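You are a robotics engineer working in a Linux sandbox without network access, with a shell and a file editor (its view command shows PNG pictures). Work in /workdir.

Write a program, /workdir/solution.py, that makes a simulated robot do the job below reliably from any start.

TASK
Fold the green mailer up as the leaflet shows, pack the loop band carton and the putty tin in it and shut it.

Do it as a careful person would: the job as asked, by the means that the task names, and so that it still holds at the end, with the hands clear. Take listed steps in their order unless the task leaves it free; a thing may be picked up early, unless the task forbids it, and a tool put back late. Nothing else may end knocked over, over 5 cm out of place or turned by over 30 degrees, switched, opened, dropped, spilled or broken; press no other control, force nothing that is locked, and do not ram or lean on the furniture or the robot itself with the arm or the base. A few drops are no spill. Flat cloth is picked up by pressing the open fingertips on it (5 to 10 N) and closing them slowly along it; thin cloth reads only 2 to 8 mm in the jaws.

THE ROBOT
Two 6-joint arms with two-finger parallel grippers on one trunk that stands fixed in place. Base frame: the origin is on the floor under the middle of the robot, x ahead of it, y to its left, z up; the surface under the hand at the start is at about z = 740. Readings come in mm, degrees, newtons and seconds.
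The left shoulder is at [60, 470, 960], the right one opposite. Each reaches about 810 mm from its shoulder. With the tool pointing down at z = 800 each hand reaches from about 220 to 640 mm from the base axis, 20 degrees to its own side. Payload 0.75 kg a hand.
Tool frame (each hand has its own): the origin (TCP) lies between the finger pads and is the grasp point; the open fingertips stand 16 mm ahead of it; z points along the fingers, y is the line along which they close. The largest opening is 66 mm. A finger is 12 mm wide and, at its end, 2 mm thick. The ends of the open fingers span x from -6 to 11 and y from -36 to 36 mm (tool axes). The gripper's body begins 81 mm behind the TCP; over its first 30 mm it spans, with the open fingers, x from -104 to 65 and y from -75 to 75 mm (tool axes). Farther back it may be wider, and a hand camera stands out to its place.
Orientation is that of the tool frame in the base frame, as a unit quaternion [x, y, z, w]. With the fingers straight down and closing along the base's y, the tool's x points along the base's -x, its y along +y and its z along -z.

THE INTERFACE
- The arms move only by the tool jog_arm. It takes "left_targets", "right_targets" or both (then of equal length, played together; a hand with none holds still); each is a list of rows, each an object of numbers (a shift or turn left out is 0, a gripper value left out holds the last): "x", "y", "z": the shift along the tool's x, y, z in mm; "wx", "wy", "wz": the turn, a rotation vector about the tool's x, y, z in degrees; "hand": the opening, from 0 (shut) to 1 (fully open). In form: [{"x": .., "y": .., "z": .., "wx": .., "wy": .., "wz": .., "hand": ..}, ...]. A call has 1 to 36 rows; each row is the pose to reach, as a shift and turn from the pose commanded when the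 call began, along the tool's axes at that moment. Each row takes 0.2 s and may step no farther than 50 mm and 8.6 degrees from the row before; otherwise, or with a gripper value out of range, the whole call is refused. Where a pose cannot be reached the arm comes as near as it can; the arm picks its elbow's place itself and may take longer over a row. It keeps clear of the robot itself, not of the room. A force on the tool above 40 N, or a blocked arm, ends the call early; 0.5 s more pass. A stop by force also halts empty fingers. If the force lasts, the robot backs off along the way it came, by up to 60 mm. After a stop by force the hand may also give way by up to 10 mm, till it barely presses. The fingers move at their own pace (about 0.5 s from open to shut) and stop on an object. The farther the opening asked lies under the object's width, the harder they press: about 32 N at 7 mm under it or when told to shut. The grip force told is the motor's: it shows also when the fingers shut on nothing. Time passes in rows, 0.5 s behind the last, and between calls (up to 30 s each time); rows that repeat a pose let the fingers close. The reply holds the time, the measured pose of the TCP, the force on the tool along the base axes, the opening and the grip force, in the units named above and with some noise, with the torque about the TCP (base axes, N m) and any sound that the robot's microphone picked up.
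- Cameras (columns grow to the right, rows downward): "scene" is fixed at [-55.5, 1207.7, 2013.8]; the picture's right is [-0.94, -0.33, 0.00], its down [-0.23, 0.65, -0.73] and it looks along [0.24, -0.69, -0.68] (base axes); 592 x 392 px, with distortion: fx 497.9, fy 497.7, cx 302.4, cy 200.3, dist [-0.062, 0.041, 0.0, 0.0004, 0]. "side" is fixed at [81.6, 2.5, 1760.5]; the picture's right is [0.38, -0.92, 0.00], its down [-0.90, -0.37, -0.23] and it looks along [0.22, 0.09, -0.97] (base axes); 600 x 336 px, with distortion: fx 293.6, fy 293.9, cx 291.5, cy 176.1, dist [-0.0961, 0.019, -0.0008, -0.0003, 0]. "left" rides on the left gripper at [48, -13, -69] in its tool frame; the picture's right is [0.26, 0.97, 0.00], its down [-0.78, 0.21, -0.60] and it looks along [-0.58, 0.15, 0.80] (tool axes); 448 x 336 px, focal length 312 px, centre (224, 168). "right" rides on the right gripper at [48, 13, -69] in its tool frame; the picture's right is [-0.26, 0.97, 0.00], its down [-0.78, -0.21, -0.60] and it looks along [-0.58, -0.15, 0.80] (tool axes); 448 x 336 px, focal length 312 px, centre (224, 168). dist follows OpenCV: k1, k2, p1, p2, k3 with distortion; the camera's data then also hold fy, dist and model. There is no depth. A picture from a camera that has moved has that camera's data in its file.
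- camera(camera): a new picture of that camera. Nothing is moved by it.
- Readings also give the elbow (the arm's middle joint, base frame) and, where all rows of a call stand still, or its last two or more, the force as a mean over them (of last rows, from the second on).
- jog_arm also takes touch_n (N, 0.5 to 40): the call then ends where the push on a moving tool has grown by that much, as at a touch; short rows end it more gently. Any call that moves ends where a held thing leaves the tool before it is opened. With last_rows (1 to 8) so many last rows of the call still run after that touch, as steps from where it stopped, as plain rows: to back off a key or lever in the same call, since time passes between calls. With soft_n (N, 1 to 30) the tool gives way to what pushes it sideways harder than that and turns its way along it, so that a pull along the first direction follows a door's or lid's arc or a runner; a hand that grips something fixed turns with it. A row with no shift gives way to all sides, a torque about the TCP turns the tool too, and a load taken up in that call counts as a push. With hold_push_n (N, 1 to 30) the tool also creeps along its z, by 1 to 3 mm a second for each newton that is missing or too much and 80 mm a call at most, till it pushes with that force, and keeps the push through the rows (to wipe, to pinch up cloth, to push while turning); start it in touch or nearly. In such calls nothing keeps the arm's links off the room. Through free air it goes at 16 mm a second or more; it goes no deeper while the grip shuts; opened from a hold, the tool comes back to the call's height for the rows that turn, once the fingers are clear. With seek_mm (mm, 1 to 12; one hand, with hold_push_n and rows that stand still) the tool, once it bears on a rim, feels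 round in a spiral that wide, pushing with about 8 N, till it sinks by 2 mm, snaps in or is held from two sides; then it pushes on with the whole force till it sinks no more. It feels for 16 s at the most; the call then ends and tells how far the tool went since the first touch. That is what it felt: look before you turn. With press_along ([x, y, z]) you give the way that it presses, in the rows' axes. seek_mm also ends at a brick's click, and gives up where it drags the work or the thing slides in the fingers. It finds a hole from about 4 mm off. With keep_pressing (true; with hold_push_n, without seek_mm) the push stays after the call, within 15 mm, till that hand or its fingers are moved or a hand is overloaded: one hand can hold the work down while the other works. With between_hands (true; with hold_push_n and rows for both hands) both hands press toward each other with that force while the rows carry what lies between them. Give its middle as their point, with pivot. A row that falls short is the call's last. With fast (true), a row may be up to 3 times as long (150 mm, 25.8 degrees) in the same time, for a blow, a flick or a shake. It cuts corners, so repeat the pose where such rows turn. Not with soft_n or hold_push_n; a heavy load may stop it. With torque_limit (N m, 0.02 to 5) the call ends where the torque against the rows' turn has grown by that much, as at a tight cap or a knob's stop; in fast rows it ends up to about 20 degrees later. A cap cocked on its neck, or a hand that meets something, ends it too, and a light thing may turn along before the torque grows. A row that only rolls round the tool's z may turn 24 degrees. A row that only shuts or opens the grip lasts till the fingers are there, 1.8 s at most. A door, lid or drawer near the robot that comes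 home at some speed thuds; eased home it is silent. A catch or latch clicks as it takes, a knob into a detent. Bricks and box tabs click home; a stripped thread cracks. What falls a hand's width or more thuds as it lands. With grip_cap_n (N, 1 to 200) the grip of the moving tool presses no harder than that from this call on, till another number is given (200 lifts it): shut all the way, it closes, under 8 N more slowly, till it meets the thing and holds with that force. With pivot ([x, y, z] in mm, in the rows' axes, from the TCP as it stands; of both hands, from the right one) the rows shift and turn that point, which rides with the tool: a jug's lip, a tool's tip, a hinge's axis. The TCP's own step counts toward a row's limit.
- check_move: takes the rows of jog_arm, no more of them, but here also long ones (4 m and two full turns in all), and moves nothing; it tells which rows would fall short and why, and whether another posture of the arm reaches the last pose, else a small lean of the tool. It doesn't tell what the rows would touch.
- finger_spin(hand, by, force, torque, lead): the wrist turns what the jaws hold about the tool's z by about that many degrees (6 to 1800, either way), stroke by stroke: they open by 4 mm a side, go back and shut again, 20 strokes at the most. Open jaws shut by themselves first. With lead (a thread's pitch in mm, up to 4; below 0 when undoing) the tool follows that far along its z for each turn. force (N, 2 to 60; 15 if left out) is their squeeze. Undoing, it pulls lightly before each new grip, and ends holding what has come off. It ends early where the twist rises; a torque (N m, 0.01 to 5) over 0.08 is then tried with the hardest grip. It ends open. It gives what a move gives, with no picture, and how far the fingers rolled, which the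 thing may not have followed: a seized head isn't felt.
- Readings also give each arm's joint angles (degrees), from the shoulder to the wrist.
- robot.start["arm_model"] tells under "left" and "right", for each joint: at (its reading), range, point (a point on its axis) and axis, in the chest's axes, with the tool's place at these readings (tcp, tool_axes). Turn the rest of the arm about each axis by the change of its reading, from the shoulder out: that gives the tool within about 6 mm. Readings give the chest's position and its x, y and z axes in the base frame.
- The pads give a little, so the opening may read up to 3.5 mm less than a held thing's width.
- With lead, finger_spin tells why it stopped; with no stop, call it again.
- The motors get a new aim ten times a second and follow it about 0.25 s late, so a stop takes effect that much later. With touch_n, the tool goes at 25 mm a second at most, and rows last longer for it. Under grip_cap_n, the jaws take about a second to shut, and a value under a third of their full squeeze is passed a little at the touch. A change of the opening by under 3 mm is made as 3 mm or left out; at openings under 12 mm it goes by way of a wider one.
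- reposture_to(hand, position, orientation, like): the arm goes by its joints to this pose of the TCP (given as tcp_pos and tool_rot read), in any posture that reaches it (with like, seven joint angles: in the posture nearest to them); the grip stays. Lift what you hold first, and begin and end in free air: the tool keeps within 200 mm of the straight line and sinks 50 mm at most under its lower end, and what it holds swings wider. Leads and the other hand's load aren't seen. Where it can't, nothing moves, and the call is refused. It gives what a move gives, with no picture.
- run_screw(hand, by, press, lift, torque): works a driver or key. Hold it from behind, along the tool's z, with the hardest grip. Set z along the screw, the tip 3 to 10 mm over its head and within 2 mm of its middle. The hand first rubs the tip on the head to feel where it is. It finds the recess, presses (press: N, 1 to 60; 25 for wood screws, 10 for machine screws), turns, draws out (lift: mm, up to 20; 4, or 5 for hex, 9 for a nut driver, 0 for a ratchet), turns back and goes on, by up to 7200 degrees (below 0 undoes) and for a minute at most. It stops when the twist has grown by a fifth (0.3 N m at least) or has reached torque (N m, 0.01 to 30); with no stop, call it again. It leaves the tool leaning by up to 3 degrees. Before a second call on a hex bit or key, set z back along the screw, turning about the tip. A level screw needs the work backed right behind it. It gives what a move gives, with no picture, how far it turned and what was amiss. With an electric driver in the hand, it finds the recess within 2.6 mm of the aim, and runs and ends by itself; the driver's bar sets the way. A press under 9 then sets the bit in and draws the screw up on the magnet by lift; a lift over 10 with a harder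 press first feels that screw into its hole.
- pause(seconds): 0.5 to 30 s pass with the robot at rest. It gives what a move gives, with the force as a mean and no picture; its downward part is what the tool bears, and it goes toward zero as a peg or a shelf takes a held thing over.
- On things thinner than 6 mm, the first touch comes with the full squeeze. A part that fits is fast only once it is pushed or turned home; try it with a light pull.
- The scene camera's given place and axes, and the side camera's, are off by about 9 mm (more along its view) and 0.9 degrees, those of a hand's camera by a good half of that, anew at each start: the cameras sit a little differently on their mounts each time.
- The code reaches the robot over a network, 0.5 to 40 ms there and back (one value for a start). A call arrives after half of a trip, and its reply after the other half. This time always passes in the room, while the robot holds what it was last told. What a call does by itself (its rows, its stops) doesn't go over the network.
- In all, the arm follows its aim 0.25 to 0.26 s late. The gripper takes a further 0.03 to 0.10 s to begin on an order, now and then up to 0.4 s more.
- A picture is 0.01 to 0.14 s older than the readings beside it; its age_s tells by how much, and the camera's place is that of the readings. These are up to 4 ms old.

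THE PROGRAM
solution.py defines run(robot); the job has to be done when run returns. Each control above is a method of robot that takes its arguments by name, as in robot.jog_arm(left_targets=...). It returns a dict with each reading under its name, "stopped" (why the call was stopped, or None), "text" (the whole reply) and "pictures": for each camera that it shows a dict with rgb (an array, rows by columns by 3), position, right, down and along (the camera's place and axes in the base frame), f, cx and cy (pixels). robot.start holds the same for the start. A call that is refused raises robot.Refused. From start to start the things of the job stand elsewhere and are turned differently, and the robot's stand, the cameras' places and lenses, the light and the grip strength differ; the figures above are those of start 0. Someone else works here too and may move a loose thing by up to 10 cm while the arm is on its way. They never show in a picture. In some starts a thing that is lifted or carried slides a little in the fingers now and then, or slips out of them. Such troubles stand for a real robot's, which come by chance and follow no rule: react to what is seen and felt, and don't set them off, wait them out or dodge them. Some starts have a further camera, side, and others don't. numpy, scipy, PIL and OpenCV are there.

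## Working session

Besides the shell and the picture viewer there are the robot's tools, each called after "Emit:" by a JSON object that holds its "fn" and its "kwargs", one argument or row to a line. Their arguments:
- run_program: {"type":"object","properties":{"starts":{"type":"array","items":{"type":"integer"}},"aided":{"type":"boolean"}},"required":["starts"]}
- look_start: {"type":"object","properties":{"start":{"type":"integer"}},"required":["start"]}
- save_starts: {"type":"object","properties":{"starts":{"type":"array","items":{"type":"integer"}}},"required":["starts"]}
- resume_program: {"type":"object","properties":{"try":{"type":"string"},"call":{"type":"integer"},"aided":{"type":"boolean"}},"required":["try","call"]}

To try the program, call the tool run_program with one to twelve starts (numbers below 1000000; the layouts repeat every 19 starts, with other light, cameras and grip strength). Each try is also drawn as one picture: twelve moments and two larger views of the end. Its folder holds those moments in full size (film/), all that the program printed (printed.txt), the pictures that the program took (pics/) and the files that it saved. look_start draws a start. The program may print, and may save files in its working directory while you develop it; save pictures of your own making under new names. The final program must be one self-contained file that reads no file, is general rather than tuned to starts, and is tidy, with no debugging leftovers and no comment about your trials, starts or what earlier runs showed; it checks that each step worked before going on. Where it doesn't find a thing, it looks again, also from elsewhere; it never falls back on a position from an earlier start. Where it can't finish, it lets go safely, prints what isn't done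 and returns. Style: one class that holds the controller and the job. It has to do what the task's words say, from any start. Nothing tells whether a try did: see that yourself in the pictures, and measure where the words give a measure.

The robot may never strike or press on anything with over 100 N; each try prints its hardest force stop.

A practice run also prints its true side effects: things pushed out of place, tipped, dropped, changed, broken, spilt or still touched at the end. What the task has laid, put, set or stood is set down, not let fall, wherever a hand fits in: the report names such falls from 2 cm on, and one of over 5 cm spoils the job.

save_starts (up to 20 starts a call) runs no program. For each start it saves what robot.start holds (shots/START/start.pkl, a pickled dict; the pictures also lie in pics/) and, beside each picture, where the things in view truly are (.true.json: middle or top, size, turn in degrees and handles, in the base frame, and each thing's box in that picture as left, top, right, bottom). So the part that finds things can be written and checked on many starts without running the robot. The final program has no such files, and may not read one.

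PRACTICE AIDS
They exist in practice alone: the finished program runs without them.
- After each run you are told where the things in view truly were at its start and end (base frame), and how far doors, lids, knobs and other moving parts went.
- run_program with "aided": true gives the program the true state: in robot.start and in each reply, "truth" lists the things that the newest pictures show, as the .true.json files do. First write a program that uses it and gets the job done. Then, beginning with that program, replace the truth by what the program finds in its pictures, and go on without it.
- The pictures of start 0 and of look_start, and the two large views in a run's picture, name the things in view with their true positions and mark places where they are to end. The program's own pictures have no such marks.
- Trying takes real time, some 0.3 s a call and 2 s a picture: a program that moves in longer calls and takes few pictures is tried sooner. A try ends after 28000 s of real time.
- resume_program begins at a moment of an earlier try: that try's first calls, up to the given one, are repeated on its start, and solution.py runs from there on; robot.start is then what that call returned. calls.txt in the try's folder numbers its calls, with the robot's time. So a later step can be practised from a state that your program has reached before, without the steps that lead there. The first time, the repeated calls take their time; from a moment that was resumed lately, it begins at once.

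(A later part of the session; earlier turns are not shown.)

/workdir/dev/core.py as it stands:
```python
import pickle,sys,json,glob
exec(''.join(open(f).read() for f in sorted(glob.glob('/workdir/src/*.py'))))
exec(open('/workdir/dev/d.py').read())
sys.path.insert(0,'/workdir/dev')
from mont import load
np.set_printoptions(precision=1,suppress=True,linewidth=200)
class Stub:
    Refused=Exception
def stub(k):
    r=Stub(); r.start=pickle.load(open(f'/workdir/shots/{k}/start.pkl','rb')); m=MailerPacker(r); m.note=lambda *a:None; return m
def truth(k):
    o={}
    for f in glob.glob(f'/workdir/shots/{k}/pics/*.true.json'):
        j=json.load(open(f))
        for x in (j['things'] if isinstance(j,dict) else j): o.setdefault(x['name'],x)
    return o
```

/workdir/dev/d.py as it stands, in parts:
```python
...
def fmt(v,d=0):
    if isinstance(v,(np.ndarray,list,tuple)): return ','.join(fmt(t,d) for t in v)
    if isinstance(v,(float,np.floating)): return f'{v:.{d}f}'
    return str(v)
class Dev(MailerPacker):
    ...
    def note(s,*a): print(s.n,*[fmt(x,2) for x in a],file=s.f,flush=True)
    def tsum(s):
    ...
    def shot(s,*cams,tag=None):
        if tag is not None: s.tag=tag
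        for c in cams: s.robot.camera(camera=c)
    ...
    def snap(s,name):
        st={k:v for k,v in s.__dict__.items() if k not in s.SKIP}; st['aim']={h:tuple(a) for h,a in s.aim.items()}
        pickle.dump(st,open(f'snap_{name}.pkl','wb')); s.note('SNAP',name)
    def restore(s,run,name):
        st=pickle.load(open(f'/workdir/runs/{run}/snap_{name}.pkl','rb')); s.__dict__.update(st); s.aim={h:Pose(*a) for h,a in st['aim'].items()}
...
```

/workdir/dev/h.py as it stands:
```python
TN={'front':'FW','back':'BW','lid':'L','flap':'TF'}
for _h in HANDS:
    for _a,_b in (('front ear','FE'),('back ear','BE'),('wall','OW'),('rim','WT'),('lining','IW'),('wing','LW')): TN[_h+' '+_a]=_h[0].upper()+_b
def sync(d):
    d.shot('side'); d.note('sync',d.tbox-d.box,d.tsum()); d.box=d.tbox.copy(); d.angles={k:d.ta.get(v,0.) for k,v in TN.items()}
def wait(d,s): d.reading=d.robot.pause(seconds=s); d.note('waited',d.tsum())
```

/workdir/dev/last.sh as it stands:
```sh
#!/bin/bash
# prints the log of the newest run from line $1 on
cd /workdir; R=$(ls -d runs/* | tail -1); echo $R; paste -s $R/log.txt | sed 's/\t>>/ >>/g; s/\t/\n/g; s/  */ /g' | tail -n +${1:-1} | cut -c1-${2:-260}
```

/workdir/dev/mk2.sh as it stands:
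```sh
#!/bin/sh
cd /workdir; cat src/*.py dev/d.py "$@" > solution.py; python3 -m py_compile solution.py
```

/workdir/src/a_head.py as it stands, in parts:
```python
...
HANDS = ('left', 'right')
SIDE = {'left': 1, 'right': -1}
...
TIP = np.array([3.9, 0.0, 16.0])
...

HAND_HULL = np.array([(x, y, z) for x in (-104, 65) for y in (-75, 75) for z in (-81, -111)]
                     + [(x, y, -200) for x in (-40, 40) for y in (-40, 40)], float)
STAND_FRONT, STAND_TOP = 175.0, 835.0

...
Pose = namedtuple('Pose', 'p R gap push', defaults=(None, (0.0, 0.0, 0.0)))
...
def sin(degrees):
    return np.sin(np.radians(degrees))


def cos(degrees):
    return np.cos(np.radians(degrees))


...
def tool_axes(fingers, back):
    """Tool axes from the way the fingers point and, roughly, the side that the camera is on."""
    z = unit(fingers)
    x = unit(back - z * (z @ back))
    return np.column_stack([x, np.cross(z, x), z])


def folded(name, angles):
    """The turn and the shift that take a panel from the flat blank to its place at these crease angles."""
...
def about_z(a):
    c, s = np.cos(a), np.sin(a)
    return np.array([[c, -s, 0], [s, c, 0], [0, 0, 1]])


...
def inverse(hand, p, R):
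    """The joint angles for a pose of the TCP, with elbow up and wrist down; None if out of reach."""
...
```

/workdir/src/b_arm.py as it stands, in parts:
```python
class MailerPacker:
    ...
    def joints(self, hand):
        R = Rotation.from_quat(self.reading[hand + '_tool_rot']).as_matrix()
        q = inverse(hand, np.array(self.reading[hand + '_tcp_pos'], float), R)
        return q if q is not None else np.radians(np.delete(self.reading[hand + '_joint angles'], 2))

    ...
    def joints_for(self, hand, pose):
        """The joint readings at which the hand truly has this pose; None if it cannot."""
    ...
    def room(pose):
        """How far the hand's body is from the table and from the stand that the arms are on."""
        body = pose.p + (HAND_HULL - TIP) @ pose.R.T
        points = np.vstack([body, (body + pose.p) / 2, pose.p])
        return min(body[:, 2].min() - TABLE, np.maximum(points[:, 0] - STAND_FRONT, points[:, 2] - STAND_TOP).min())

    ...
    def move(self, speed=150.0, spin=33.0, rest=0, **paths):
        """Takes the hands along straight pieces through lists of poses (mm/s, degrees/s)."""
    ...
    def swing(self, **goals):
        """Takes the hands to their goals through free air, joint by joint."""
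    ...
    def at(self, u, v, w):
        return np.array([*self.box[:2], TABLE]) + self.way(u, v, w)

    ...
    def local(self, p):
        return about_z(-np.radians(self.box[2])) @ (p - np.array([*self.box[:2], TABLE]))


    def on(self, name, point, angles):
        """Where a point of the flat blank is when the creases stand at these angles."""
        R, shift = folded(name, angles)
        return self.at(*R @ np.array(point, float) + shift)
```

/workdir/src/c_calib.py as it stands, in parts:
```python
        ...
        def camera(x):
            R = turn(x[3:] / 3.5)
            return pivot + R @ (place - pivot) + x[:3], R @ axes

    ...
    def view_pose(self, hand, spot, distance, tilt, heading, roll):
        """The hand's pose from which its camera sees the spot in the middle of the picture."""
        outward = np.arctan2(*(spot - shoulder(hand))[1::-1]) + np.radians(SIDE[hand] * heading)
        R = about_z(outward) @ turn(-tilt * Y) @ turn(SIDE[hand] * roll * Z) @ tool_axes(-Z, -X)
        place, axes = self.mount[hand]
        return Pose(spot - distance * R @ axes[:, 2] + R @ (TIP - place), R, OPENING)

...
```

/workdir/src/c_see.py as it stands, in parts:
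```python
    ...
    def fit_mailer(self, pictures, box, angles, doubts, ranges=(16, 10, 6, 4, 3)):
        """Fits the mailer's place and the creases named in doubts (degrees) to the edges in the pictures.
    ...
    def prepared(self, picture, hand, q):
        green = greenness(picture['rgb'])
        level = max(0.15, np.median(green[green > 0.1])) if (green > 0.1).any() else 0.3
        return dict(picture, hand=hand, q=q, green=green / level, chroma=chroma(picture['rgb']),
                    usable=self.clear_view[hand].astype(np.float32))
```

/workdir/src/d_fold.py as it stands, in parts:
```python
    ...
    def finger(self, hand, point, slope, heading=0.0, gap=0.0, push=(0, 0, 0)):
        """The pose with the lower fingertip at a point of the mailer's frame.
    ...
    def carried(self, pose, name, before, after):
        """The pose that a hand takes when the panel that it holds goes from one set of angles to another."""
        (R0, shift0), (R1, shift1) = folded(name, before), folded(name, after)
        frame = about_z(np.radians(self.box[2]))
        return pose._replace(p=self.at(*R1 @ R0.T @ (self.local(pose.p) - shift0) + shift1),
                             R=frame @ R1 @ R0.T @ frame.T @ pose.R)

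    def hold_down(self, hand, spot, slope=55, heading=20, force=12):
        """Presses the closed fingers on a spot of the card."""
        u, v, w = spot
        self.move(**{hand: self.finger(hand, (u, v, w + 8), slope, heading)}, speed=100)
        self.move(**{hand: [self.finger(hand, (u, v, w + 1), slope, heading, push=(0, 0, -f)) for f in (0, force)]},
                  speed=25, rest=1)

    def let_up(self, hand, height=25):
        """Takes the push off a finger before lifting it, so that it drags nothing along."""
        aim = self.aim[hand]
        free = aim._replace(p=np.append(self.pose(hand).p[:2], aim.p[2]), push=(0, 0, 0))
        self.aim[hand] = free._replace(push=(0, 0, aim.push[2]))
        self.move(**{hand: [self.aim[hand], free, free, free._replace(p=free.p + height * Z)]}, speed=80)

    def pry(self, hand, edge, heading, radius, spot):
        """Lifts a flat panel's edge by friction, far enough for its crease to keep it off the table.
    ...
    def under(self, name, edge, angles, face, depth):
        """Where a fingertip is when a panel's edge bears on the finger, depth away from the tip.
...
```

```bash
cd /workdir && cat >> src/c_see.py <<'E'

    def watch_pose(self, hand):
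        return self.view_pose(hand, self.at(0, 50 * SIDE[hand], 20), 350, 5, 0, 0)

    def locate(self, doubts=None, hands=HANDS):
        """Looks at the mailer from where the hands are and renews its place and its crease angles."""
        pictures = []
        for hand in hands:
            picture = self.robot.camera(camera=hand)['pictures'][hand]
            pictures.append(self.prepared(picture, hand, self.joints(hand)))
        doubts = {**{name: 4.0 for name, angle in self.angles.items() if abs(angle) > 3}, **(doubts or {})}
        self.box, self.angles, left, share = self.fit_mailer(pictures, self.box, self.angles, doubts)
        self.located(doubts, left, share)

    def inspect(self, doubts=None):
        self.swing(**{hand: self.watch_pose(hand) for hand in HANDS})
        self.locate(doubts)
E
cat >> src/d_fold.py <<'E'
    def withdraw(self, **lengths):
        """Draws the hands back along their fingers."""
        self.move(**{hand: self.aim[hand]._replace(p=self.aim[hand].p - length * self.aim[hand].R[:, 2], push=(0, 0, 0))
                     for hand, length in lengths.items()})

E
cat >> dev/h.py <<'E'
def _located(s,doubts,left,share):
    s.tsum(); s.note('LOC',s.box,'vs',s.tbox,'share',share,' '.join(f"{TN[k]}={s.angles[k]:.1f}~{left[k]:.1f}({s.ta.get(TN[k])})" for k in doubts))
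Dev.located=_located
def start(d,run,name):
    d.restore(run,name); d.loud=True
    if not isinstance(d.__dict__.get('angles'),dict) or 'front' not in d.angles: d.angles=dict.fromkeys(TN,0.)
E
cat > dev/e19.py <<'E'
def main(d):
    start(d,'012_start16','cal'); d.inspect()
    for k in range(2):
        d.pry('left',(198,140.7),0,54,(198,-40))
        d.let_up('right',60); d.withdraw(left=60); d.angles['left wing']=10; d.inspect({'left wing':15})
        if d.angles['left wing']>7: break
    d.snap('wing')
    a=d.angles['left wing']
    def P(t,gap=40,D=12,out=0,up=0): return d.finger('left',d.under('left wing',(198,140.7),{'left wing':t},50,D)+[0,out,up],55,0,gap)
    d.swing(right=d.finger('right',(-15,-20,60),55,20),left=P(25,out=25,up=40)); d.hold_down('right',(-15,-20,3))
    d.move(left=[P(25,out=25),P(a,out=12,D=4)],speed=80); d.move(left=P(a+3,D=7),speed=30)
    for t in (25,40,55): d.move(left=P(t,D=12+(t-25)*.2),speed=40)
    g=d.finger('left',d.local(d.on('left wing',(198,140.7-18,1.5),{'left wing':55})),55,0,0)
    d.move(left=g,speed=30,rest=3); d.snap('pinch')
    def C(b,l,w=85): return d.carried(g,'left wing',{'left wing':55},{'left wing':w,'back':b,'lid':l})
    for b,l,w in ((5,0,70),(10,-3,85),(30,-15,85),(60,-35,85),(90,-55,85),(120,-78,85),(145,-100,85),(155,-110,85)):
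        d.move(left=C(b,l,w),speed=60,spin=25)
        if b>=120: d.shot('side')
    d.shot('scene'); wait(d,15)
    for b,l in ((120,-70),(100,-35),(92,-10)): d.move(left=C(b,l),speed=60,spin=25)
    d.shot('side')
    d.move(left=C(92,-20)._replace(gap=50),rest=3)
    d.withdraw(left=50)
    d.shot('scene','side'); d.snap('back')
E
sh dev/mk2.sh dev/h.py dev/e19.py
```

```text
(no output)
```

Emit:
{"fn": "resume_program", "kwargs": {
  "try": "012_start16",
  "call": 39,
  "aided": true
}}

```text
start 16: the program ran to its end; ended at 167 s after 86 calls; force stops 1, the hardest at 40 N; side effects: none; picture: runs/029_start16/film.png
truly, at the start (base frame, mm): green mailer middle [311.0, -11.0, 741.0], turned -88.0 degrees; loop band carton middle [234.0, 358.0, 749.0], turned -5.0 degrees; green mailer inside top [315.0, -11.0, 743.0], turned -88.0 degrees; putty tin middle [430.0, -255.0, 749.0], turned 87.0 degrees; green mailer right outer wall middle [314.0, -141.0, 741.0], turned to 0.0 degrees (shut 90.0, open 0.0); green mailer right back ear middle [406.0, -131.0, 741.0], turned to 0.0 degrees (shut 90.0, open 0.0); green mailer right wall top middle [315.0, -176.0, 741.0], turned to 0.0 degrees (shut 90.0, open 0.0); green mailer back wall middle [404.0, -8.0, 741.0], turned to -0.0 degrees (shut 90.0, open 0.0); green mailer right inner wall middle [316.0, -210.0, 741.0], turned to 0.0 degrees (shut 90.0, open 0.0); green mailer right front ear middle [222.0, -136.0, 741.0], turned to -0.0 degrees (shut 90.0, open 0.0); green mailer front wall middle [218.0, -13.0, 741.0], turned to 0.0 degrees (shut 90.0, open 0.0); green mailer left outer wall middle [307.0, 119.0, 741.0], turned to 0.0 degrees (shut 90.0, open 0.0); green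 mailer left wall top middle [306.0, 154.0, 741.0], turned to 0.0 degrees (shut 90.0, open 0.0); green mailer left back ear middle [399.0, 114.0, 741.0], turned to 0.0 degrees (shut 90.0, open 0.0); green mailer left inner wall middle [305.0, 188.0, 741.0], turned to 0.0 degrees (shut 90.0, open 0.0); green mailer right lid wing middle [499.0, -116.0, 741.0], turned to 0.0 degrees (shut 90.0, open 0.0)
truly, at the end (base frame, mm): green mailer middle [310.0, -3.0, 741.0], turned -86.0 degrees; loop band carton middle [234.0, 358.0, 749.0], turned -5.0 degrees; green mailer inside top [314.0, -3.0, 743.0], turned -86.0 degrees; putty tin middle [430.0, -255.0, 749.0], turned 87.0 degrees; green mailer front wall middle [217.0, -9.0, 742.0], turned to 1.1 degrees (shut 90.0, open 0.0); green mailer right outer wall middle [318.0, -133.0, 742.0], turned to 0.2 degrees (shut 90.0, open 0.0); green mailer back wall middle [400.0, 3.0, 753.0], turned to 21.3 degrees (shut 90.0, open 0.0); green mailer right front ear middle [226.0, -131.0, 742.0], turned to 0.1 degrees (shut 90.0, open 0.0); green mailer right back ear middle [407.0, -119.0, 753.0], turned to 0.1 degrees (shut 90.0, open 0.0); green mailer right wall top middle [321.0, -167.0, 742.0], turned to -0.0 degrees (shut 90.0, open 0.0); green mailer left outer wall middle [301.0, 127.0, 742.0], turned to 0.1 degrees (shut 90.0, open 0.0); green mailer left wall top middle [299.0, 162.0, 742.0], turned to -0.0 degrees (shut 90.0, open 0.0); green mailer left front ear middle [210.0, 113.0, 742.0], turned to 0.1 degrees (shut 90.0, open 0.0); green mailer right inner wall middle [323.0, -202.0, 742.0], turned to -0.0 degrees (shut 90.0, open 0.0); green mailer left back ear middle [391.0, 125.0, 753.0], turned to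 0.0 degrees (shut 90.0, open 0.0); green mailer left inner wall middle [296.0, 196.0, 742.0], turned to -0.0 degrees (shut 90.0, open 0.0)
truly, parts that move: green mailer right outer wall turns from 90 (shut) to 0 (open) degrees: 0 at the start, 0 to 0.4 on the way, 0.2 at the end; green mailer right back ear turns from 90 (shut) to 0 (open) degrees: 0 at the start, 0 to 0.1 on the way, 0.1 at the end; green mailer right wall top turns from 90 (shut) to 0 (open) degrees: 0 at the start, 0 to 0 on the way, -0 at the end; green mailer back wall turns from 90 (shut) to 0 (open) degrees: -0 at the start, -0 to 64.4 on the way, 21.3 at the end; green mailer right inner wall turns from 90 (shut) to 0 (open) degrees: 0 at the start, 0 to 0 on the way, -0 at the end; green mailer right front ear turns from 90 (shut) to 0 (open) degrees: -0 at the start, -0 to 0.1 on the way, 0.1 at the end; green mailer front wall turns from 90 (shut) to 0 (open) degrees: 0 at the start, 0 to 2.9 on the way, 1.1 at the end; green mailer left outer wall turns from 90 (shut) to 0 (open) degrees: 0 at the start, 0 to 0.1 on the way, 0.1 at the end
```

```bash
cd /workdir && bash dev/last.sh 1 170
```

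```text
runs/029_start16
40 l -121,182,201 e 1.7,-0.8,0.4 F 0,1,3 g66 | r -131,-172,200 e 0.5,0.9,2.2 F -0,1,4 g66 @311,-11,741 y2 t0
41 cam left @311,-11,741 y2 t0
42 cam right @311,-11,741 y2 t0
42 LOC 315.85,-6.99,1.67 vs 311.00,-11.00,2.00 share 0.75 
43 l 198,112,86 e 1.7,1.8,1.6 F -16,12,-0 g66 | r 198,-40,90 e 1.7,-2.4,0.5 F -11,-8,3 g0 @311,-11,741 y2 t0
44 l 198,112,14 e 2.9,0.8,2.6 F 2,-1,4 g66 | r 198,-40,20 e 2.8,-1.9,1.6 F -4,-3,4 g0 @311,-11,741 y2 t0
45 l 198,112,7 e 2.0,1.7,0.1 F -10,7,6 g66 @311,-11,741 y2 t0
46 r 198,-40,11 e 1.9,-2.6,0.3 F -11,-7,5 g0 @311,-11,741 y2 t0
47 r 198,-40,4 e 2.2,-2.8,-0.6 F -7,-7,14 g0 @311,-11,742 y2 t0
48 r 198,-36,4 e 3.5,-2.5,-0.8 F -5,-10,13 g0 @312,-7,742 y2 t0
49 l 198,112,7 e 1.6,1.5,0.1 F 0,6,6 g66 @312,-7,742 y2 t0
50 l 198,112,9 e 1.4,1.2,-1.8 F 6,2,-5 g66 @312,-7,742 y2 t0
51 l 198,112,10 e 1.6,1.1,-1.6 F 16,-5,-8 g66 @311,-7,742 y2 t0 LLW:2
52 l 198,112,12 e 1.5,1.1,-1.4 F 14,-5,-8 g66 @311,-7,742 y2 t0 LLW:3.9
53 l 198,112,13 e 1.4,1.0,-2.0 F 13,-2,-8 g66 @311,-7,742 y2 t0 LLW:4.9
54 l 198,112,15 e 1.5,0.9,-1.6 F 12,-3,-7 g66 @311,-7,742 y2 t0 LLW:6.8
55 l 198,117,15 e 1.4,0.2,1.2 F 19,-15,-6 g66 | r 198,-36,4 e 3.4,-1.8,-0.8 F -5,-6,15 g0 @311,-7,742 y2 t0 LLW:0.7
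56 l 198,117,7 e 0.8,1.1,0.7 F -2,2,3 g66 @311,-7,742 y2 t0 LLW:0.7
57 l 198,110,7 e 0.7,3.0,0.4 F -8,11,4 g66 @311,-7,742 y2 t0
58 l 198,109,15 e 0.7,3.4,-3.3 F 8,-1,-8 g66 @312,-7,742 y2 t0 LLW:4.9
59 l 198,107,24 e -4.7,-6.6,0.7 F 2,-2,-6 g66 @312,-7,742 y2 t0
60 l 198,103,33 e -8.0,-10.7,0.8 F 1,-1,-7 g66 @312,-7,742 y2 t0
61 l 198,94,44 e -8.3,-11.3,2.3 F -17,13,2 g66 @312,-7,742 y2 t0
62 l 198,94,44 e 0.1,-0.5,1.2 F -17,13,1 g66 @312,-7,742 y2 t0
63 l 198,119,44 e 0.9,0.1,0.6 F 19,-13,-5 g66 @312,-7,742 y2 t0
64 r 202,-42,64 e -1.2,0.7,-0.5 F 10,7,-8 g0 @312,-6,742 y2 t0
65 l 198,126,103 e 0.9,1.2,-0.1 F 1,-2,-5 g66 @312,-6,742 y2 t0
66 l -121,182,201 e 1.4,-2.2,1.7 F 5,-10,1 g66 | r -130,-173,200 e 1.0,-0.1,2.0 F 5,8,-1 g66 @312,-6,742 y2 t0
67 cam left @312,-6,742 y2 t0
68 cam right @312,-6,742 y2 t0
68 LOC 317.00,-1.92,1.92 vs 312.00,-6.00,2.00 share 0.78 LLW=0.9~1.2(0.0)
69 l 198,112,86 e 3.1,1.3,-0.4 F -16,12,1 g66 | r 198,-40,90 e 3.0,-1.6,-0.3 F -11,-7,3 g0 @312,-6,742 y2 t0
70 l 198,112,14 e 3.4,0.5,0.8 F 2,-1,4 g66 | r 198,-40,20 e 3.1,-1.5,-0.8 F -8,-6,5 g0 @312,-6,742 y2 t0
71 l 198,112,7 e 2.7,1.0,-0.2 F 5,-3,8 g66 @312,-6,742 y2 t0
72 r 198,-40,11 e 2.9,-1.9,0.4 F -8,-6,5 g0 @312,-6,742 y2 t0
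73 r 198,-40,4 e 2.7,-2.5,-0.7 F -6,-4,13 g0 @312,-6,742 y2 t0
74 r 198,-36,4 e 2.8,-3.0,-0.7 F -5,-9,12 g0 @312,-3,742 y2 t0
75 l 198,112,7 e 2.5,0.9,-0.1 F -2,8,6 g66 @312,-3,741 y2 t0
76 l 198,112,9 e 0.3,1.0,-1.7 F 7,3,-4 g66 @311,-3,742 y3 t0
77 l 198,112,10 e -0.3,1.1,-1.8 F 10,-1,-9 g66 @311,-4,742 y3 t0 LLW:1.7
78 l 198,112,12 e -0.1,0.7,-1.0 F 20,-6,-7 g66 @311,-4,742 y3 t0 LLW:4.2
79 l 198,112,13 e -0.1,0.7,-2.1 F 17,-5,-9 g66 @311,-4,742 y3 t0 LLW:4.6
80 l 198,112,15 e -0.1,0.8,-2.7 F 16,-5,-9 g66 @311,-4,742 y3 t0 LLW:5.6
81 l 198,117,15 e 1.3,-0.9,0.2 F 19,-13,-6 g66 | r 198,-36,4 e 1.6,-0.8,-0.9 F -9,-8,15 g0 @311,-4,742 y3 t0 LLW:0.6
82 l 198,117,7 e -0.3,0.3,-0.4 F -10,7,6 g66 @311,-4,742 y3 t0 LLW:0.6
83 l 198,110,7 e 0.7,3.0,-0.6 F -17,16,6 g66 @311,-4,742 y3 t0
84 l 198,109,15 e 1.5,3.2,-0.8 F 17,-6,-8 g66 @311,-3,742 y2 t0 LLW:8.8
85 l 198,107,24 e 1.9,4.4,-3.3 F 1,4,-9 g66 @311,-3,742 y2 t0 LLW:15.8
86 l 198,103,33 e 2.0,5.1,-2.9 F 0,4,-7 g66 @311,-3,742 y2 t0 LLW:26.4
87 l 198,94,44 e 2.5,2.5,1.5 F -14,16,2 g66 @312,-3,742 y2 t0 LLW:47
88 l 198,94,44 e 2.6,3.1,0.5 F -9,8,2 g66 @312,-3,742 y2 t0 LLW:45.8
89 l 198,119,44 e 1.1,-0.5,0.5 F 19,-13,-4 g66 @312,-3,742 y2 t0 LLW:20.3
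90 r 200,-41,64 e -1.4,0.5,-1.7 F 6,5,-7 g0 @312,-3,742 y2 t0 LLW:20.3
91 l 198,126,103 e 1.3,0.1,0.9 F 2,-2,-6 g66 @312,-3,742 y2 t0 LLW:20.3
92 l -121,181,201 e 1.0,-2.6,1.6 F 5,-10,2 g66 | r -131,-172,200 e 2.2,1.9,0.8 F 4,9,-1 g66 @312,-3,742 y2 t0
93 cam left @312,-3,742 y2 t0
94 cam right @312,-3,742 y2 t0
94 LOC 316.95,1.53,2.45 vs 312.00,-3.00,2.00 share 0.77 LLW=22.2~1.5(20.3)
94 SNAP wing
95 r -15,-20,60 e -0.4,1.3,1.2 F -5,-6,4 g0 | l 198,137,65 e 1.7,2.2,0.1 F -11,5,4 g40 @312,-3,742 y2 t0 LLW:20.3
96 r -15,-20,11 e 0.6,1.7,2.4 F -2,-5,6 g0 @312,-3,742 y2 t0 LLW:20.3
97 r -15,-20,4 e 0.6,0.9,-0.4 F -4,-4,13 g0 @312,-2,741 y2 t0 LLW:20.3
98 l 198,130,29 e -1.1,-0.7,-0.2 F -12,5,4 g40 @312,-2,741 y2 t0 LLW:20.3
99 l 198,115,29 e 1.6,3.0,-0.6 F -11,7,3 g40 @313,-2,741 y2 t0 LLW:22.3
100 l 198,112,25 e 2.4,3.0,0.1 F -11,7,4 g40 @313,-2,741 y2 t0 LLW:23
101 l 198,103,35 e 2.4,3.6,-2.0 F 4,-0,-7 g40 @313,-2,741 y2 t0 LLW:35.3
102 l 198,92,41 e 4.1,5.7,-1.1 F -10,7,-0 g40 @313,-2,741 y2 t0 BW:0.8 LLW:46
103 l 198,108,31 e 4.1,-2.0,2.3 F 13,-7,0 g2 @313,-2,741 y2 t0 L:1.9 LLW:53.5
103 SNAP pinch
104 l 195,99,47 e 3.0,0.7,0.7 F 0,-0,-7 g2 @312,-2,741 y2 t0 BW:4.4 L:1.3 LLW:69.1
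105 l 192,90,56 e 2.6,1.3,-1.5 F -13,12,-1 g2 @312,-2,741 y3 t0 BW:7 LLW:84.5
106 l 178,90,86 e 3.2,3.0,-6.6 F 16,-16,-9 g2 @311,-1,742 y3 t0 BW:18.3 L:-0.6 LLW:85.1
107 l 145,90,119 e 5.3,4.3,-6.0 F 14,-14,-8 g2 @311,-1,742 y3 t0 BW:35.9 L:-0.8 LLW:84.9
108 l 101,90,136 e 12.0,9.8,-3.8 F 11,-12,-7 g2 @308,1,742 y5 t0 BW:50.1 L:-0.8 LLW:84.6
109 l 61,90,132 e 16.8,9.2,8.9 F 9,-9,0 g2 @307,1,741 y6 t0 BW:61.8 L:4 LLW:84
110 cam side @307,1,741 y6 t0 BW:61.8 L:4 LLW:84
111 l 37,90,115 e 18.3,6.5,8.6 F 6,0,10 g2 @307,1,741 y6 t0 BW:50 L:38.9 LLW:85.5
112 cam side @307,1,741 y6 t0 BW:50 L:38.9 LLW:85.5
113 l 31,90,105 e 16.9,5.9,8.7 F 4,-0,9 g2 @307,1,741 y6 t0 BW:46 L:50.8 LLW:85.8
114 cam side @307,1,741 y6 t0 BW:46 L:50.9 LLW:85.8
115 cam scene @307,1,741 y6 t0 BW:45.9 L:50.9 LLW:85.8
116 waited @307,1,741 y6 t0 BW:45 L:54.1 LLW:85.2
117 l 50,90,135 e -1.9,4.2,-12.1 F -0,-2,-13 g2 @309,0,742 y4 t0 BW:55.2 L:38.7 LLW:84.8
118 l 50,90,145 e -0.6,3.6,-8.8 F 1,0,-2 g2 @311,0,745 y4 t3 BW:59 FW:2.9 L:29.5 LLW:84.5
119 l 35,90,142 e 0.8,4.0,-7.4 F -1,1,-2 g2 @311,0,745 y4 t3 BW:64.4 FW:2.9 L:31.1 LLW:83.8
120 cam side @311,0,745 y4 t3 BW:64.4 FW:2.9 L:31.1 LLW:83.8
122 l 48,90,145 e -12.9,3.5,-9.3 F -1,-0,-2 g25 @310,-3,741 y4 t0 BW:21.3 FW:1.1 LLW:49.2
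123 l -14,98,143 e 0.7,-0.1,-0.2 F 1,-8,-8 g50 @310,-3,741 y4 t0 BW:21.3 FW:1.1
124 cam scene @310,-3,741 y4 t0 BW:21.3 FW:1.1
125 cam side @310,-3,741 y4 t0 BW:21.3 FW:1.1
125 SNAP back
```

```bash
cd /workdir && cat dev/e16.py; cut -c1-150 runs/026_start16/log.txt | sed -n '14,48p'; python3 dev/mont.py 29 110 112 115 c=3 s=2 crop=180,90,440,300
```

```text
def main(d):
    d.restore('025_start16','lid'); d.loud=True
    def P(th,gap=66,u=156,v=92,w=0,e=32): return d.finger('left',d.local(d.on('lid',(u,v,w),{'back':th,'lid':6})),e,0,gap)
    d.move(left=[P(40,40),P(55,20),P(70,10),P(80,5)],speed=50,rest=5)
    d.move(left=[P(60,5),P(40,5),P(25,5,v=100),P(15,5,v=170)],speed=50,rest=2)
    d.shot('side','left')
    def N(th,v=82,e=38,w=-2): return d.finger('left',d.local(d.on('back',(125,v,w),{'back':th})),e,0,0)
    a=d.angles['BW']
    d.move(left=[N(a-12,170),N(a-12)],speed=80)
    for t in (40,60,80,100,115): d.move(left=[N(t-10),N(t)],speed=60)
    d.shot('left','side')
    unhold(d,'right',10); d.move(right=d.finger('right',(0,-200,60),52,10))
    for t in (130,150,160): d.move(left=[N(t-10),N(t)],speed=60)
    d.shot('left','side','scene')
    d.reading=d.robot.pause(seconds=15)
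    d.move(left=[N(t) for t in range(150,60,-10)]+[N(70,170)],speed=60)
    d.shot('left','side','scene')
    d.snap('back')
98 90 7 r 0,-200,60 e 1.6,6.9,8.0 F 7,3,-7 g0  @247,-67,753 y22 t5 BW:36.5 L:-23.3 LLW:28.7 LOW:-1.3 RFE:2.3 RIW:0.9 ROW:3.1 RWT:1.1
99 90 7 l 23,82,52 e 16.2,0.3,10.3 F 3,1,3 g2  @244,-65,751 y23 t4 BW:39.3 L:-23.8 LLW:30.2 LOW:-1.4 RFE:1.3 RIW:0.9 ROW:2.8 RWT:1.1
100 90 7 l 8,82,36 e 27.6,2.1,14.9 F 10,-0,6 g2  @243,-66,748 y23 t6 BW:44.4 L:-24.3 LLW:33.2 LOW:1.1 RFE:1.3 RIW:0.9 ROW:1 RWT:1.1
101 90 7 l 3,82,27 e 36.0,3.1,18.9 F 13,1,9 g2  @242,-66,748 y23 t6 BW:38.6 L:-20.1 LLW:32.7 LOW:1.2 RFE:1.3 RIW:0.9 ROW:1 RWT:1.1
102 cam left 90 7 @242,-66,748 y23 t6 BW:38.6 L:-20.1 LLW:32.7 LOW:1.2 RFE:1.3 RIW:0.9 ROW:1 RWT:1.1
103 cam side 90 7 @242,-66,748 y23 t6 BW:38.5 L:-20.1 LLW:32.7 LOW:1.2 RFE:1.3 RIW:0.9 ROW:1 RWT:1.1
104 cam scene 90 7 @242,-66,748 y23 t6 BW:38.5 L:-20.1 LLW:32.7 LOW:1.2 RFE:1.3 RIW:0.9 ROW:1 RWT:1.1
106 90 7 l 87,170,60 e 5.5,-5.6,7.3 F 9,-5,-8 g2  @286,24,754 y21 t5 BW:33.9 L:-21.1 LLW:28.8 LOW:-2.1 RFE:1.7 RIW:0.9 ROW:3 RWT:1.2
107 cam left 90 7 @286,24,754 y21 t5 BW:33.9 L:-21.1 LLW:28.8 LOW:-2.1 RFE:1.6 RIW:0.9 ROW:3 RWT:1.2
108 cam side 90 7 @286,24,754 y21 t6 BW:33.9 L:-21.1 LLW:28.8 LOW:-2.1 LWT:-0.7 RFE:1.6 RIW:0.9 ROW:3 RWT:1.2
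109 cam scene 90 7 @286,24,754 y21 t6 BW:33.9 L:-21.1 LLW:28.8 LOW:-2.1 LWT:-0.7 RFE:1.6 RIW:0.9 ROW:3 RWT:1.2
109 SNAP back
(420, 1560, 3)
```

```bash
cd /workdir && cut -c1-150 runs/026_start16/log.txt | sed -n '1,14p'; grep -h -o ' L:-[0-9.]*' runs/02[3-9]*/log.txt | sort -t: -k2 -n | uniq | head -5; grep -l ' L:-[1-9]' runs/*/log.txt; cut -c1-140 runs/025_start16/log.txt | tail -16
```

```text
85 90 7 l 76,91,97 e 14.3,16.0,-11.0 F 16,-1,-17 g11  @299,-2,744 y10 t1 BW:71.2 L:-37.6 LLW:24 RFE:1.3 ROW:1.4
86 90 7 l 152,169,30 e -8.6,-62.3,13.1 F -2,4,1 g5 stopped in row 14 (left hand): the held thing left the tool; @309,-7,741 y7 t0 BW:31.3 L:-19.3 LLW:
87 cam side 90 7 @309,-7,741 y7 t0 BW:31.3 L:-19.3 LLW:26.5 RFE:1.3
88 cam left 90 7 @309,-7,741 y7 t0 BW:31.3 L:-19.3 LLW:26.5 RFE:1.3
89 90 7 l 123,82,19 e 17.2,29.7,25.0 F -9,5,5 g4 stopped in row 2 (left hand): the held thing left the tool;  @308,-6,742 y9 t0 BW:31.4 L:-18.8 LLW:28
90 90 7 l 112,82,40 e 10.0,0.4,5.4 F 12,-5,-11 g2  @299,-42,742 y11 t0 BW:34.7 L:-26.3 LLW:36
91 90 7 l 96,82,55 e 13.1,2.2,1.8 F 13,-6,-14 g2  @297,-41,742 y12 t0 BW:46.7 L:-36.5 LLW:36.5
92 90 7 l 76,82,63 e 16.6,6.2,1.9 F 15,-5,-14 g2  @293,-40,742 y15 t0 BW:56.3 L:-43.4 LLW:36.3
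93 90 7 l 54,82,65 e 22.1,8.4,3.6 F 14,-2,-11 g2  @287,-42,742 y18 t0 BW:60.5 L:-46.7 LLW:35.5
94 90 7 l 38,82,61 e 23.5,6.7,6.4 F 13,-3,-11 g2  @277,-50,742 y21 t0 BW:58.4 L:-44.3 LLW:34.7
95 cam left 90 7 @277,-50,742 y21 t0 BW:58.4 L:-44.3 LLW:34.7
96 cam side 90 7 @277,-50,742 y21 t0 BW:58.4 L:-44.3 LLW:34.7
97 90 7 r 11,11,14 e -8.9,12.0,12.3 F 2,6,-8 g0  @265,-59,750 y23 t4 BW:44 L:-30.6 LLW:30.5
98 90 7 r 0,-200,60 e 1.6,6.9,8.0 F 7,3,-7 g0  @247,-67,753 y22 t5 BW:36.5 L:-23.3 LLW:28.7 LOW:-1.3 RFE:2.3 RIW:0.9 ROW:3.1 RWT:1.1
 L:-46.7
 L:-44.3
 L:-43.4
 L:-37.6
 L:-36.5
runs/026_start16/log.txt
71 cam left 90 7 @312,-8,742 y2 t0 LLW:14.3
71 SNAP wing
72 90 7 r 25,-0,10 e -0.0,1.9,1.7 F -1,-1,5 g0  @312,-8,742 y2 t0 LLW:14.3
73 90 7 r 25,-0,4 e -0.5,0.3,-0.6 F -4,-7,16 g0  @312,-8,741 y2 t0 LLW:14.3
74 90 7 l 190,111,30 e 1.3,2.2,0.4 F -9,6,7 g66  @312,-8,741 y2 t0 LLW:14.3
75 90 7 l 190,105,43 e 1.2,2.1,-1.6 F 0,1,-8 g66  @312,-8,741 y2 t0 BW:0.9 LLW:21.5
76 90 7 l 185,83,53 e 6.0,6.9,-2.7 F 0,3,-8 g66  @312,-8,741 y2 t0 BW:5.7 L:2.1 LLW:27.7
77 90 7 l 180,58,58 e 11.2,12.2,-1.9 F -10,10,3 g66  @313,-8,741 y1 t0 BW:11.5 L:5.3 LLW:28.3
78 cam left 90 7 @313,-8,741 y1 t0 BW:11.5 L:5.3 LLW:28.3
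79 cam side 90 7 @313,-8,741 y1 t0 BW:11.5 L:5.3 LLW:28.3
80 90 7 l 150,58,63 e 14.7,13.1,-1.9 F 15,-4,-12 g66  @313,-8,741 y1 t0 BW:18 L:7.4 LLW:28.6
81 90 7 l 135,58,73 e 17.8,13.9,-1.3 F 16,-3,-10 g66  @313,-8,741 y1 t0 BW:27.1 L:7.3 LLW:28.6
82 90 7 l 120,58,83 e 18.6,13.8,0.8 F 16,-3,-7 g66  @313,-8,741 y1 t0 BW:39.5 L:6.4 LLW:27.4
83 cam left 90 7 @313,-8,741 y1 t0 BW:39.5 L:6.4 LLW:27.4
84 cam side 90 7 @313,-8,741 y1 t0 BW:39.6 L:6.4 LLW:27.4
84 SNAP lid
```

View /workdir/dev/a.png

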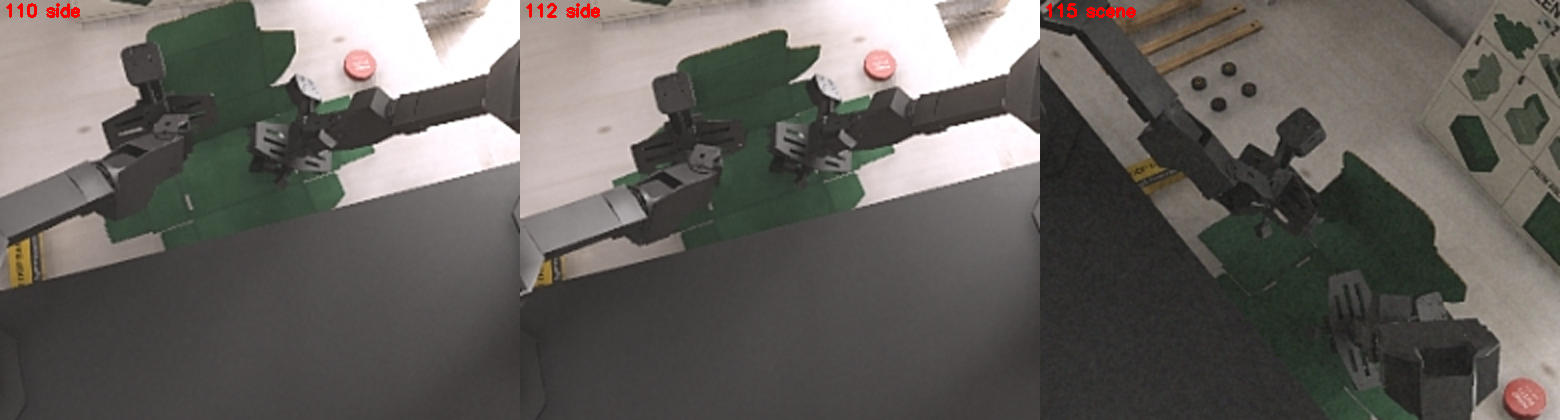

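```bash
cd /workdir
cat > dev/t5.py <<'E'
exec(open('/workdir/dev/core.py').read())
d=stub(16)
def grip(tau,flip,s,b):
    f=-(cos(tau)*Y+sin(tau)*X); R0=tool_axes(f,flip*np.cross(Z,f)); p0=np.array([212 if tau>10 else 198,140.7,1.5])+16*f
    Rr,sh=folded('left wing',{'left wing':s,'back':b})
    return Pose(d.at(*Rr@p0+sh),about_z(np.radians(d.box[2]))@Rr@R0,0)
def cell(p):
    q=d.joints_for('left',p)
    if q is None: return '.'
    q=np.degrees(q)
    if d.room(p)<12: return 'r'
    if q[4]<22: return 's'
    if abs(q[3])>160 or abs(q[5])>160: return 'w'
    return '#'
if __name__=='__main__':
  for flip in (-1,1):
    print('flip',flip)
    for b in range(0,161,15):
        d.box=np.array([315 if b<=105 else 420,0,0.])
        print('%3d'%b,' | '.join(''.join(cell(grip(tau,flip,s,b)) for s in range(0,91,10)) for tau in (-20,0,15,30,45,60,75)))
E
python3 dev/t5.py
```

```text
flip -1
  0 rrrr#ss### | .rrr###### | ...rr##... | .......... | .......... | .......... | ..........
 15 rrrr#sss## | rrr####### | .rr####### | ..######.. | .......... | .......... | ..........
 30 rrr##wss## | rr###sss## | r######### | r######### | ..#######. | .......... | ..........
 45 rr##w.ww## | r####sss## | #####ss### | ########## | ########## | ########## | ....###...
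 60 r##w.w.w## | #####..### | #####sss## | #####ss### | ########## | ########## | ##########
 75 ##ww.w.rrr | ####w..w## | #####.w### | ####s.s### | #####s#### | ########## | ##########
 90 ww.....rrr | #w....rrrr | ##ww.ww### | ###w.##### | ##ssss#### | ########## | ##########
105 .wrr...rrr | .www.rrrrr | w.wwrrrrrr | ww..rrrrrr | #s.s###### | sssss##### | ##########
120 .rrrr..... | wwrrr.rrrr | .w#w.wrrrr | .w#ww#rrrr | wwww###### | ssss###### | sss#######
135 rrr....... | rrrrr..... | #rrr.rrr.. | ##w.rrrrrr | w..wrrrrrr | #####rrrrr | ##########
150 rr........ | rrr....... | rrrr...... | rrr.rr.... | ..rrrrrrr. | rrrrrrrrrr | ##rrrrrrrr
flip 1
  0 rrrrrs.### | .rrr#ww### | ...rw.w#.. | .......... | .......... | .......... | ..........
 15 rrrrrsss## | rrrr##.### | .rr##w.### | ..##w.w#.. | .......... | .......... | ..........
 30 rrrrr.#### | rrr##sss## | rr####.### | r####w.w## | .###w..w#. | .......... | ..........
 45 rrrrrw#### | rrr###ss## | r####s.### | ######.### | #####w.w## | ####w..w## | ...#w.w#..
 60 rrrr.w#### | rr###.#### | #####sss## | #####ss### | #####ww### | #####ww### | ####w.w###
 75 rrrr.rrrrr | r###ww#### | ####ww#### | ####s.s### | ####s.#### | ####w.w### | ####w.w###
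 90 rrrr.rrrrr | ###w.rrrrr | ####.rrrr# | ####.#rr## | ###sss#### | ####.##### | ###w.w####
105 rrrr...rrr | rrrr.rrrrr | ###wrrrrrr | ###.rrrrrr | #ssrrrrrrr | sssss##### | ##.w######
120 rrrrr..... | rrrrr.rrr. | #rrr.rrrrr | ###rrrrrrr | ##ww###### | s.ss###### | s.s#######
135 rrr....... | rrrrr..... | rrrr.rrr.. | #rr.rrrrrr | #w.rrrrrrr | ###rrrrrrr | #####rrrr#
150 rr........ | rrr....... | rrrr...... | rrr.r..... | ..rrrrrr.. | #rrrrrrrrr | #rrrrrrrrr
```

```bash
cd /workdir && python3 - <<'E'
s=open('src/a_head.py').read()
a=s.index('HAND_HULL = '); b=s.index('STAND_FRONT, STAND_TOP')
s=s[:a]+'''HAND_PARTS = np.array([[(-22, -75, -111), (22, 75, -81)], [(25, -32, -105), (68, 32, -60)],
                       [(-104, -32, -155), (-45, 32, -95)], [(-38, -38, -235), (38, 38, -111)]], float)
HAND_HULL = np.array([(x, y, z) for part in HAND_PARTS for x in part[:, 0] for y in part[:, 1] for z in part[:, 2]])
'''+s[b:]
open('src/a_head.py','w').write(s)
E
cat > dev/t6.py <<'E'
exec(open('/workdir/dev/t5.py').read().split("if __name__")[0])
for flip in (1,-1):
  for tau in (10,20,30,40):
   for hd in (0,):
    o=[]
    for b,s in ((0,48),(15,42),(30,32),(60,15),(90,5),(110,3),(130,3),(150,3)):
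        d.box=np.array([305 if b<=30 else 390,0,hd]); p=grip(tau,flip,s,b); q=inverse('left',p.p-p.R@TIP,p.R)
        o.append(f"{b}: {'-' if q is None else fmt(np.degrees(q[2:]))} r{d.room(p):.0f}")
    print(flip,tau,hd,' | '.join(o))
E
python3 dev/t6.py
```

```text
1 10 0 0: 73,51,59,172 r48 | 15: 90,65,47,147 r69 | 30: 103,88,46,111 r72 | 60: 97,99,61,73 r48 | 90: 110,106,68,32 r48 | 110: 120,113,71,2 r32 | 130: 128,123,77,-29 r11 | 150: 130,129,86,-59 r-10
1 20 0 0: 52,47,77,179 r43 | 15: 75,54,61,159 r77 | 30: 91,69,54,130 r87 | 60: 90,82,59,89 r80 | 90: 110,97,58,43 r83 | 110: 124,112,58,8 r64 | 130: 135,132,66,-30 r37 | 150: 138,144,83,-61 r6
1 30 0 0: 25,47,96,-172 r35 | 15: 62,48,75,166 r75 | 30: 81,57,64,141 r93 | 60: 83,68,61,102 r101 | 90: 108,85,50,55 r106 | 110: 124,109,45,14 r85 | 130: 137,141,55,-31 r55 | 150: 142,160,79,-63 r12
1 40 0 0: - r23 | 15: 43,46,91,172 r71 | 30: 69,49,76,149 r98 | 60: 74,54,66,114 r123 | 90: 105,69,45,71 r130 | 110: 124,101,32,25 r108 | 130: 138,153,42,-35 r63 | 150: 144,177,72,-64 r17
-1 10 0 0: 70,51,60,-7 r47 | 15: 88,64,48,-31 r70 | 30: 101,87,46,-67 r75 | 60: 96,98,60,-106 r75 | 90: 110,106,68,-147 r85 | 110: 120,113,70,-177 r67 | 130: 129,123,77,151 r41 | 150: 131,130,87,121 r-3
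-1 20 0 0: 48,47,78,1 r41 | 15: 72,53,62,-20 r77 | 30: 89,68,54,-49 r89 | 60: 88,82,59,-89 r99 | 90: 109,96,58,-136 r112 | 110: 124,112,57,-171 r92 | 130: 135,133,66,150 r61 | 150: 139,146,84,119 r11
-1 30 0 0: - r34 | 15: 58,48,77,-13 r74 | 30: 78,57,65,-38 r95 | 60: 81,67,61,-76 r112 | 90: 107,84,50,-124 r126 | 110: 124,109,44,-165 r106 | 130: 138,142,54,149 r67 | 150: 142,162,78,118 r15
-1 40 0 0: - r22 | 15: 37,46,93,-5 r69 | 30: 66,49,77,-30 r99 | 60: 72,54,67,-64 r125 | 90: 104,68,45,-108 r141 | 110: 123,100,31,-153 r117 | 130: 138,155,40,145 r59 | 150: 144,179,72,116 r12
```

```bash
cd /workdir && cat > dev/t6.py <<'E'
exec(open('/workdir/dev/t5.py').read().split("if __name__")[0])
flip=1
for tau in (15,22,30):
   for hd,y in ((-15,0),(0,0),(0,40),(0,-40),(15,0),(30,0)):
    o=[]
    for b,s in ((0,40),(15,35),(60,15),(110,3),(145,3),(152,3)):
        d.box=np.array([305 if b<=30 else 400,y,hd]); p=grip(tau,flip,s,b); q=inverse('left',p.p-p.R@TIP,p.R)
        o.append(f"{b}: {'-' if q is None else fmt(np.degrees(q[2:]))} r{d.room(p):.0f}")
    body=p.p+(HAND_HULL-TIP)@p.R.T
    print(tau,hd,y,' | '.join(o),body[body[:,2].argmin()])
E
python3 dev/t6.py
```

```text
15 -15 0 0: - r26 | 15: 42,55,77,159 r57 | 60: 58,75,73,100 r70 | 110: 100,91,72,21 r54 | 145: 118,107,78,-39 r9 | 152: 119,109,81,-50 r-2 [354.6 241.5 737.7]
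15 0 0 0: 64,57,69,166 r26 | 15: 81,66,58,145 r57 | 60: 90,89,59,84 r70 | 110: 121,112,64,7 r54 | 145: 134,134,81,-52 r9 | 152: 134,136,86,-62 r-2 [293.6 221.5 737.7]
15 0 40 0: 69,56,70,162 r26 | 15: 86,65,61,141 r57 | 60: 93,87,63,82 r70 | 110: 124,106,67,6 r54 | 145: 137,126,83,-54 r9 | 152: 137,128,88,-65 r-2 [293.6 261.5 737.7]
15 0 -40 0: 57,57,69,172 r26 | 15: 76,66,57,150 r57 | 60: 86,91,56,86 r70 | 110: 116,116,60,8 r54 | 145: 129,140,77,-50 r9 | 152: 129,143,82,-60 r-2 [293.6 181.5 737.7]
15 15 0 0: 96,71,54,153 r26 | 15: 108,84,46,131 r57 | 60: 114,112,51,67 r70 | 110: 136,141,61,-8 r54 | 145: 141,169,87,-56 r4 | 152: 140,172,92,-63 r-25 [239.9 186.4 737.7]
15 30 0 0: 120,96,44,135 r26 | 15: 130,114,39,110 r57 | 60: 132,143,47,47 r70 | 110: 143,178,62,-20 r39 | 145: 138,-155,83,-56 r-39 | 152: 135,-151,87,-61 r-60 [197.1 138.7 737.7]
22 -15 0 0: - r22 | 15: - r59 | 60: 51,66,76,107 r84 | 110: 102,88,65,24 r68 | 145: 123,113,73,-41 r17 | 152: 124,116,77,-53 r3 [345.7 243.7 742.6]
22 0 0 0: 52,54,80,171 r22 | 15: 73,59,67,151 r59 | 60: 86,78,60,93 r84 | 110: 122,110,55,10 r68 | 145: 137,143,76,-54 r17 | 152: 137,147,83,-63 r3 [284.5 221.4 742.6]
22 0 40 0: 59,53,80,167 r22 | 15: 78,58,68,147 r59 | 60: 89,77,63,91 r84 | 110: 125,105,59,9 r68 | 145: 141,136,79,-56 r17 | 152: 141,139,86,-66 r3 [284.5 261.4 742.6]
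22 0 -40 0: 43,55,80,177 r22 | 15: 67,59,65,156 r59 | 60: 81,79,57,97 r84 | 110: 118,115,52,11 r68 | 145: 132,150,72,-52 r17 | 152: 132,153,79,-61 r3 [284.5 181.4 742.6]
22 15 0 0: 89,65,62,158 r22 | 15: 102,74,52,139 r59 | 60: 110,98,47,79 r84 | 110: 136,143,50,-6 r68 | 145: 142,180,81,-56 r1 | 152: 141,-176,88,-62 r-12 [231.1 183.9 742.6]
22 30 0 0: 115,85,50,142 r22 | 15: 126,98,43,122 r59 | 60: 129,130,40,59 r84 | 110: 142,-176,50,-23 r36 | 145: 137,-144,76,-59 r-27 | 152: 134,-141,81,-64 r-47 [189.3 134.  742.6]
30 -15 0 0: - r18 | 15: - r59 | 60: 40,58,82,116 r101 | 110: 104,84,57,29 r85 | 145: 128,122,67,-45 r27 | 152: 129,126,73,-57 r8 [335.3 244.8 748.2]
30 0 0 0: 33,53,93,179 r18 | 15: 62,54,77,158 r59 | 60: 80,67,62,104 r101 | 110: 122,107,45,16 r85 | 145: 140,155,71,-55 r27 | 152: 140,159,80,-64 r2 [274.1 219.7 748.2]
30 0 40 0: 43,51,93,173 r18 | 15: 67,53,78,153 r59 | 60: 83,66,65,100 r101 | 110: 126,103,49,14 r85 | 145: 145,147,75,-57 r27 | 152: 145,151,84,-67 r2 [274.1 259.7 748.2]
30 0 -40 0: - r18 | 15: 54,55,77,163 r59 | 60: 75,67,59,108 r101 | 110: 118,111,41,17 r85 | 145: 135,161,66,-54 r27 | 152: 135,166,75,-63 r2 [274.1 179.7 748.2]
30 15 0 0: 80,61,71,163 r18 | 15: 95,65,60,147 r59 | 60: 105,83,47,93 r101 | 110: 135,144,38,-4 r84 | 145: 143,-168,73,-58 r-4 | 152: 141,-163,81,-63 r-31 [221.6 179.6 748.2]
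30 30 0 0: 109,76,58,149 r18 | 15: 120,84,49,133 r59 | 60: 125,110,35,77 r101 | 110: 140,-167,37,-29 r39 | 145: 134,-132,69,-65 r-32 | 152: 131,-129,74,-70 r-37 [181.2 127.3 748.2]
```

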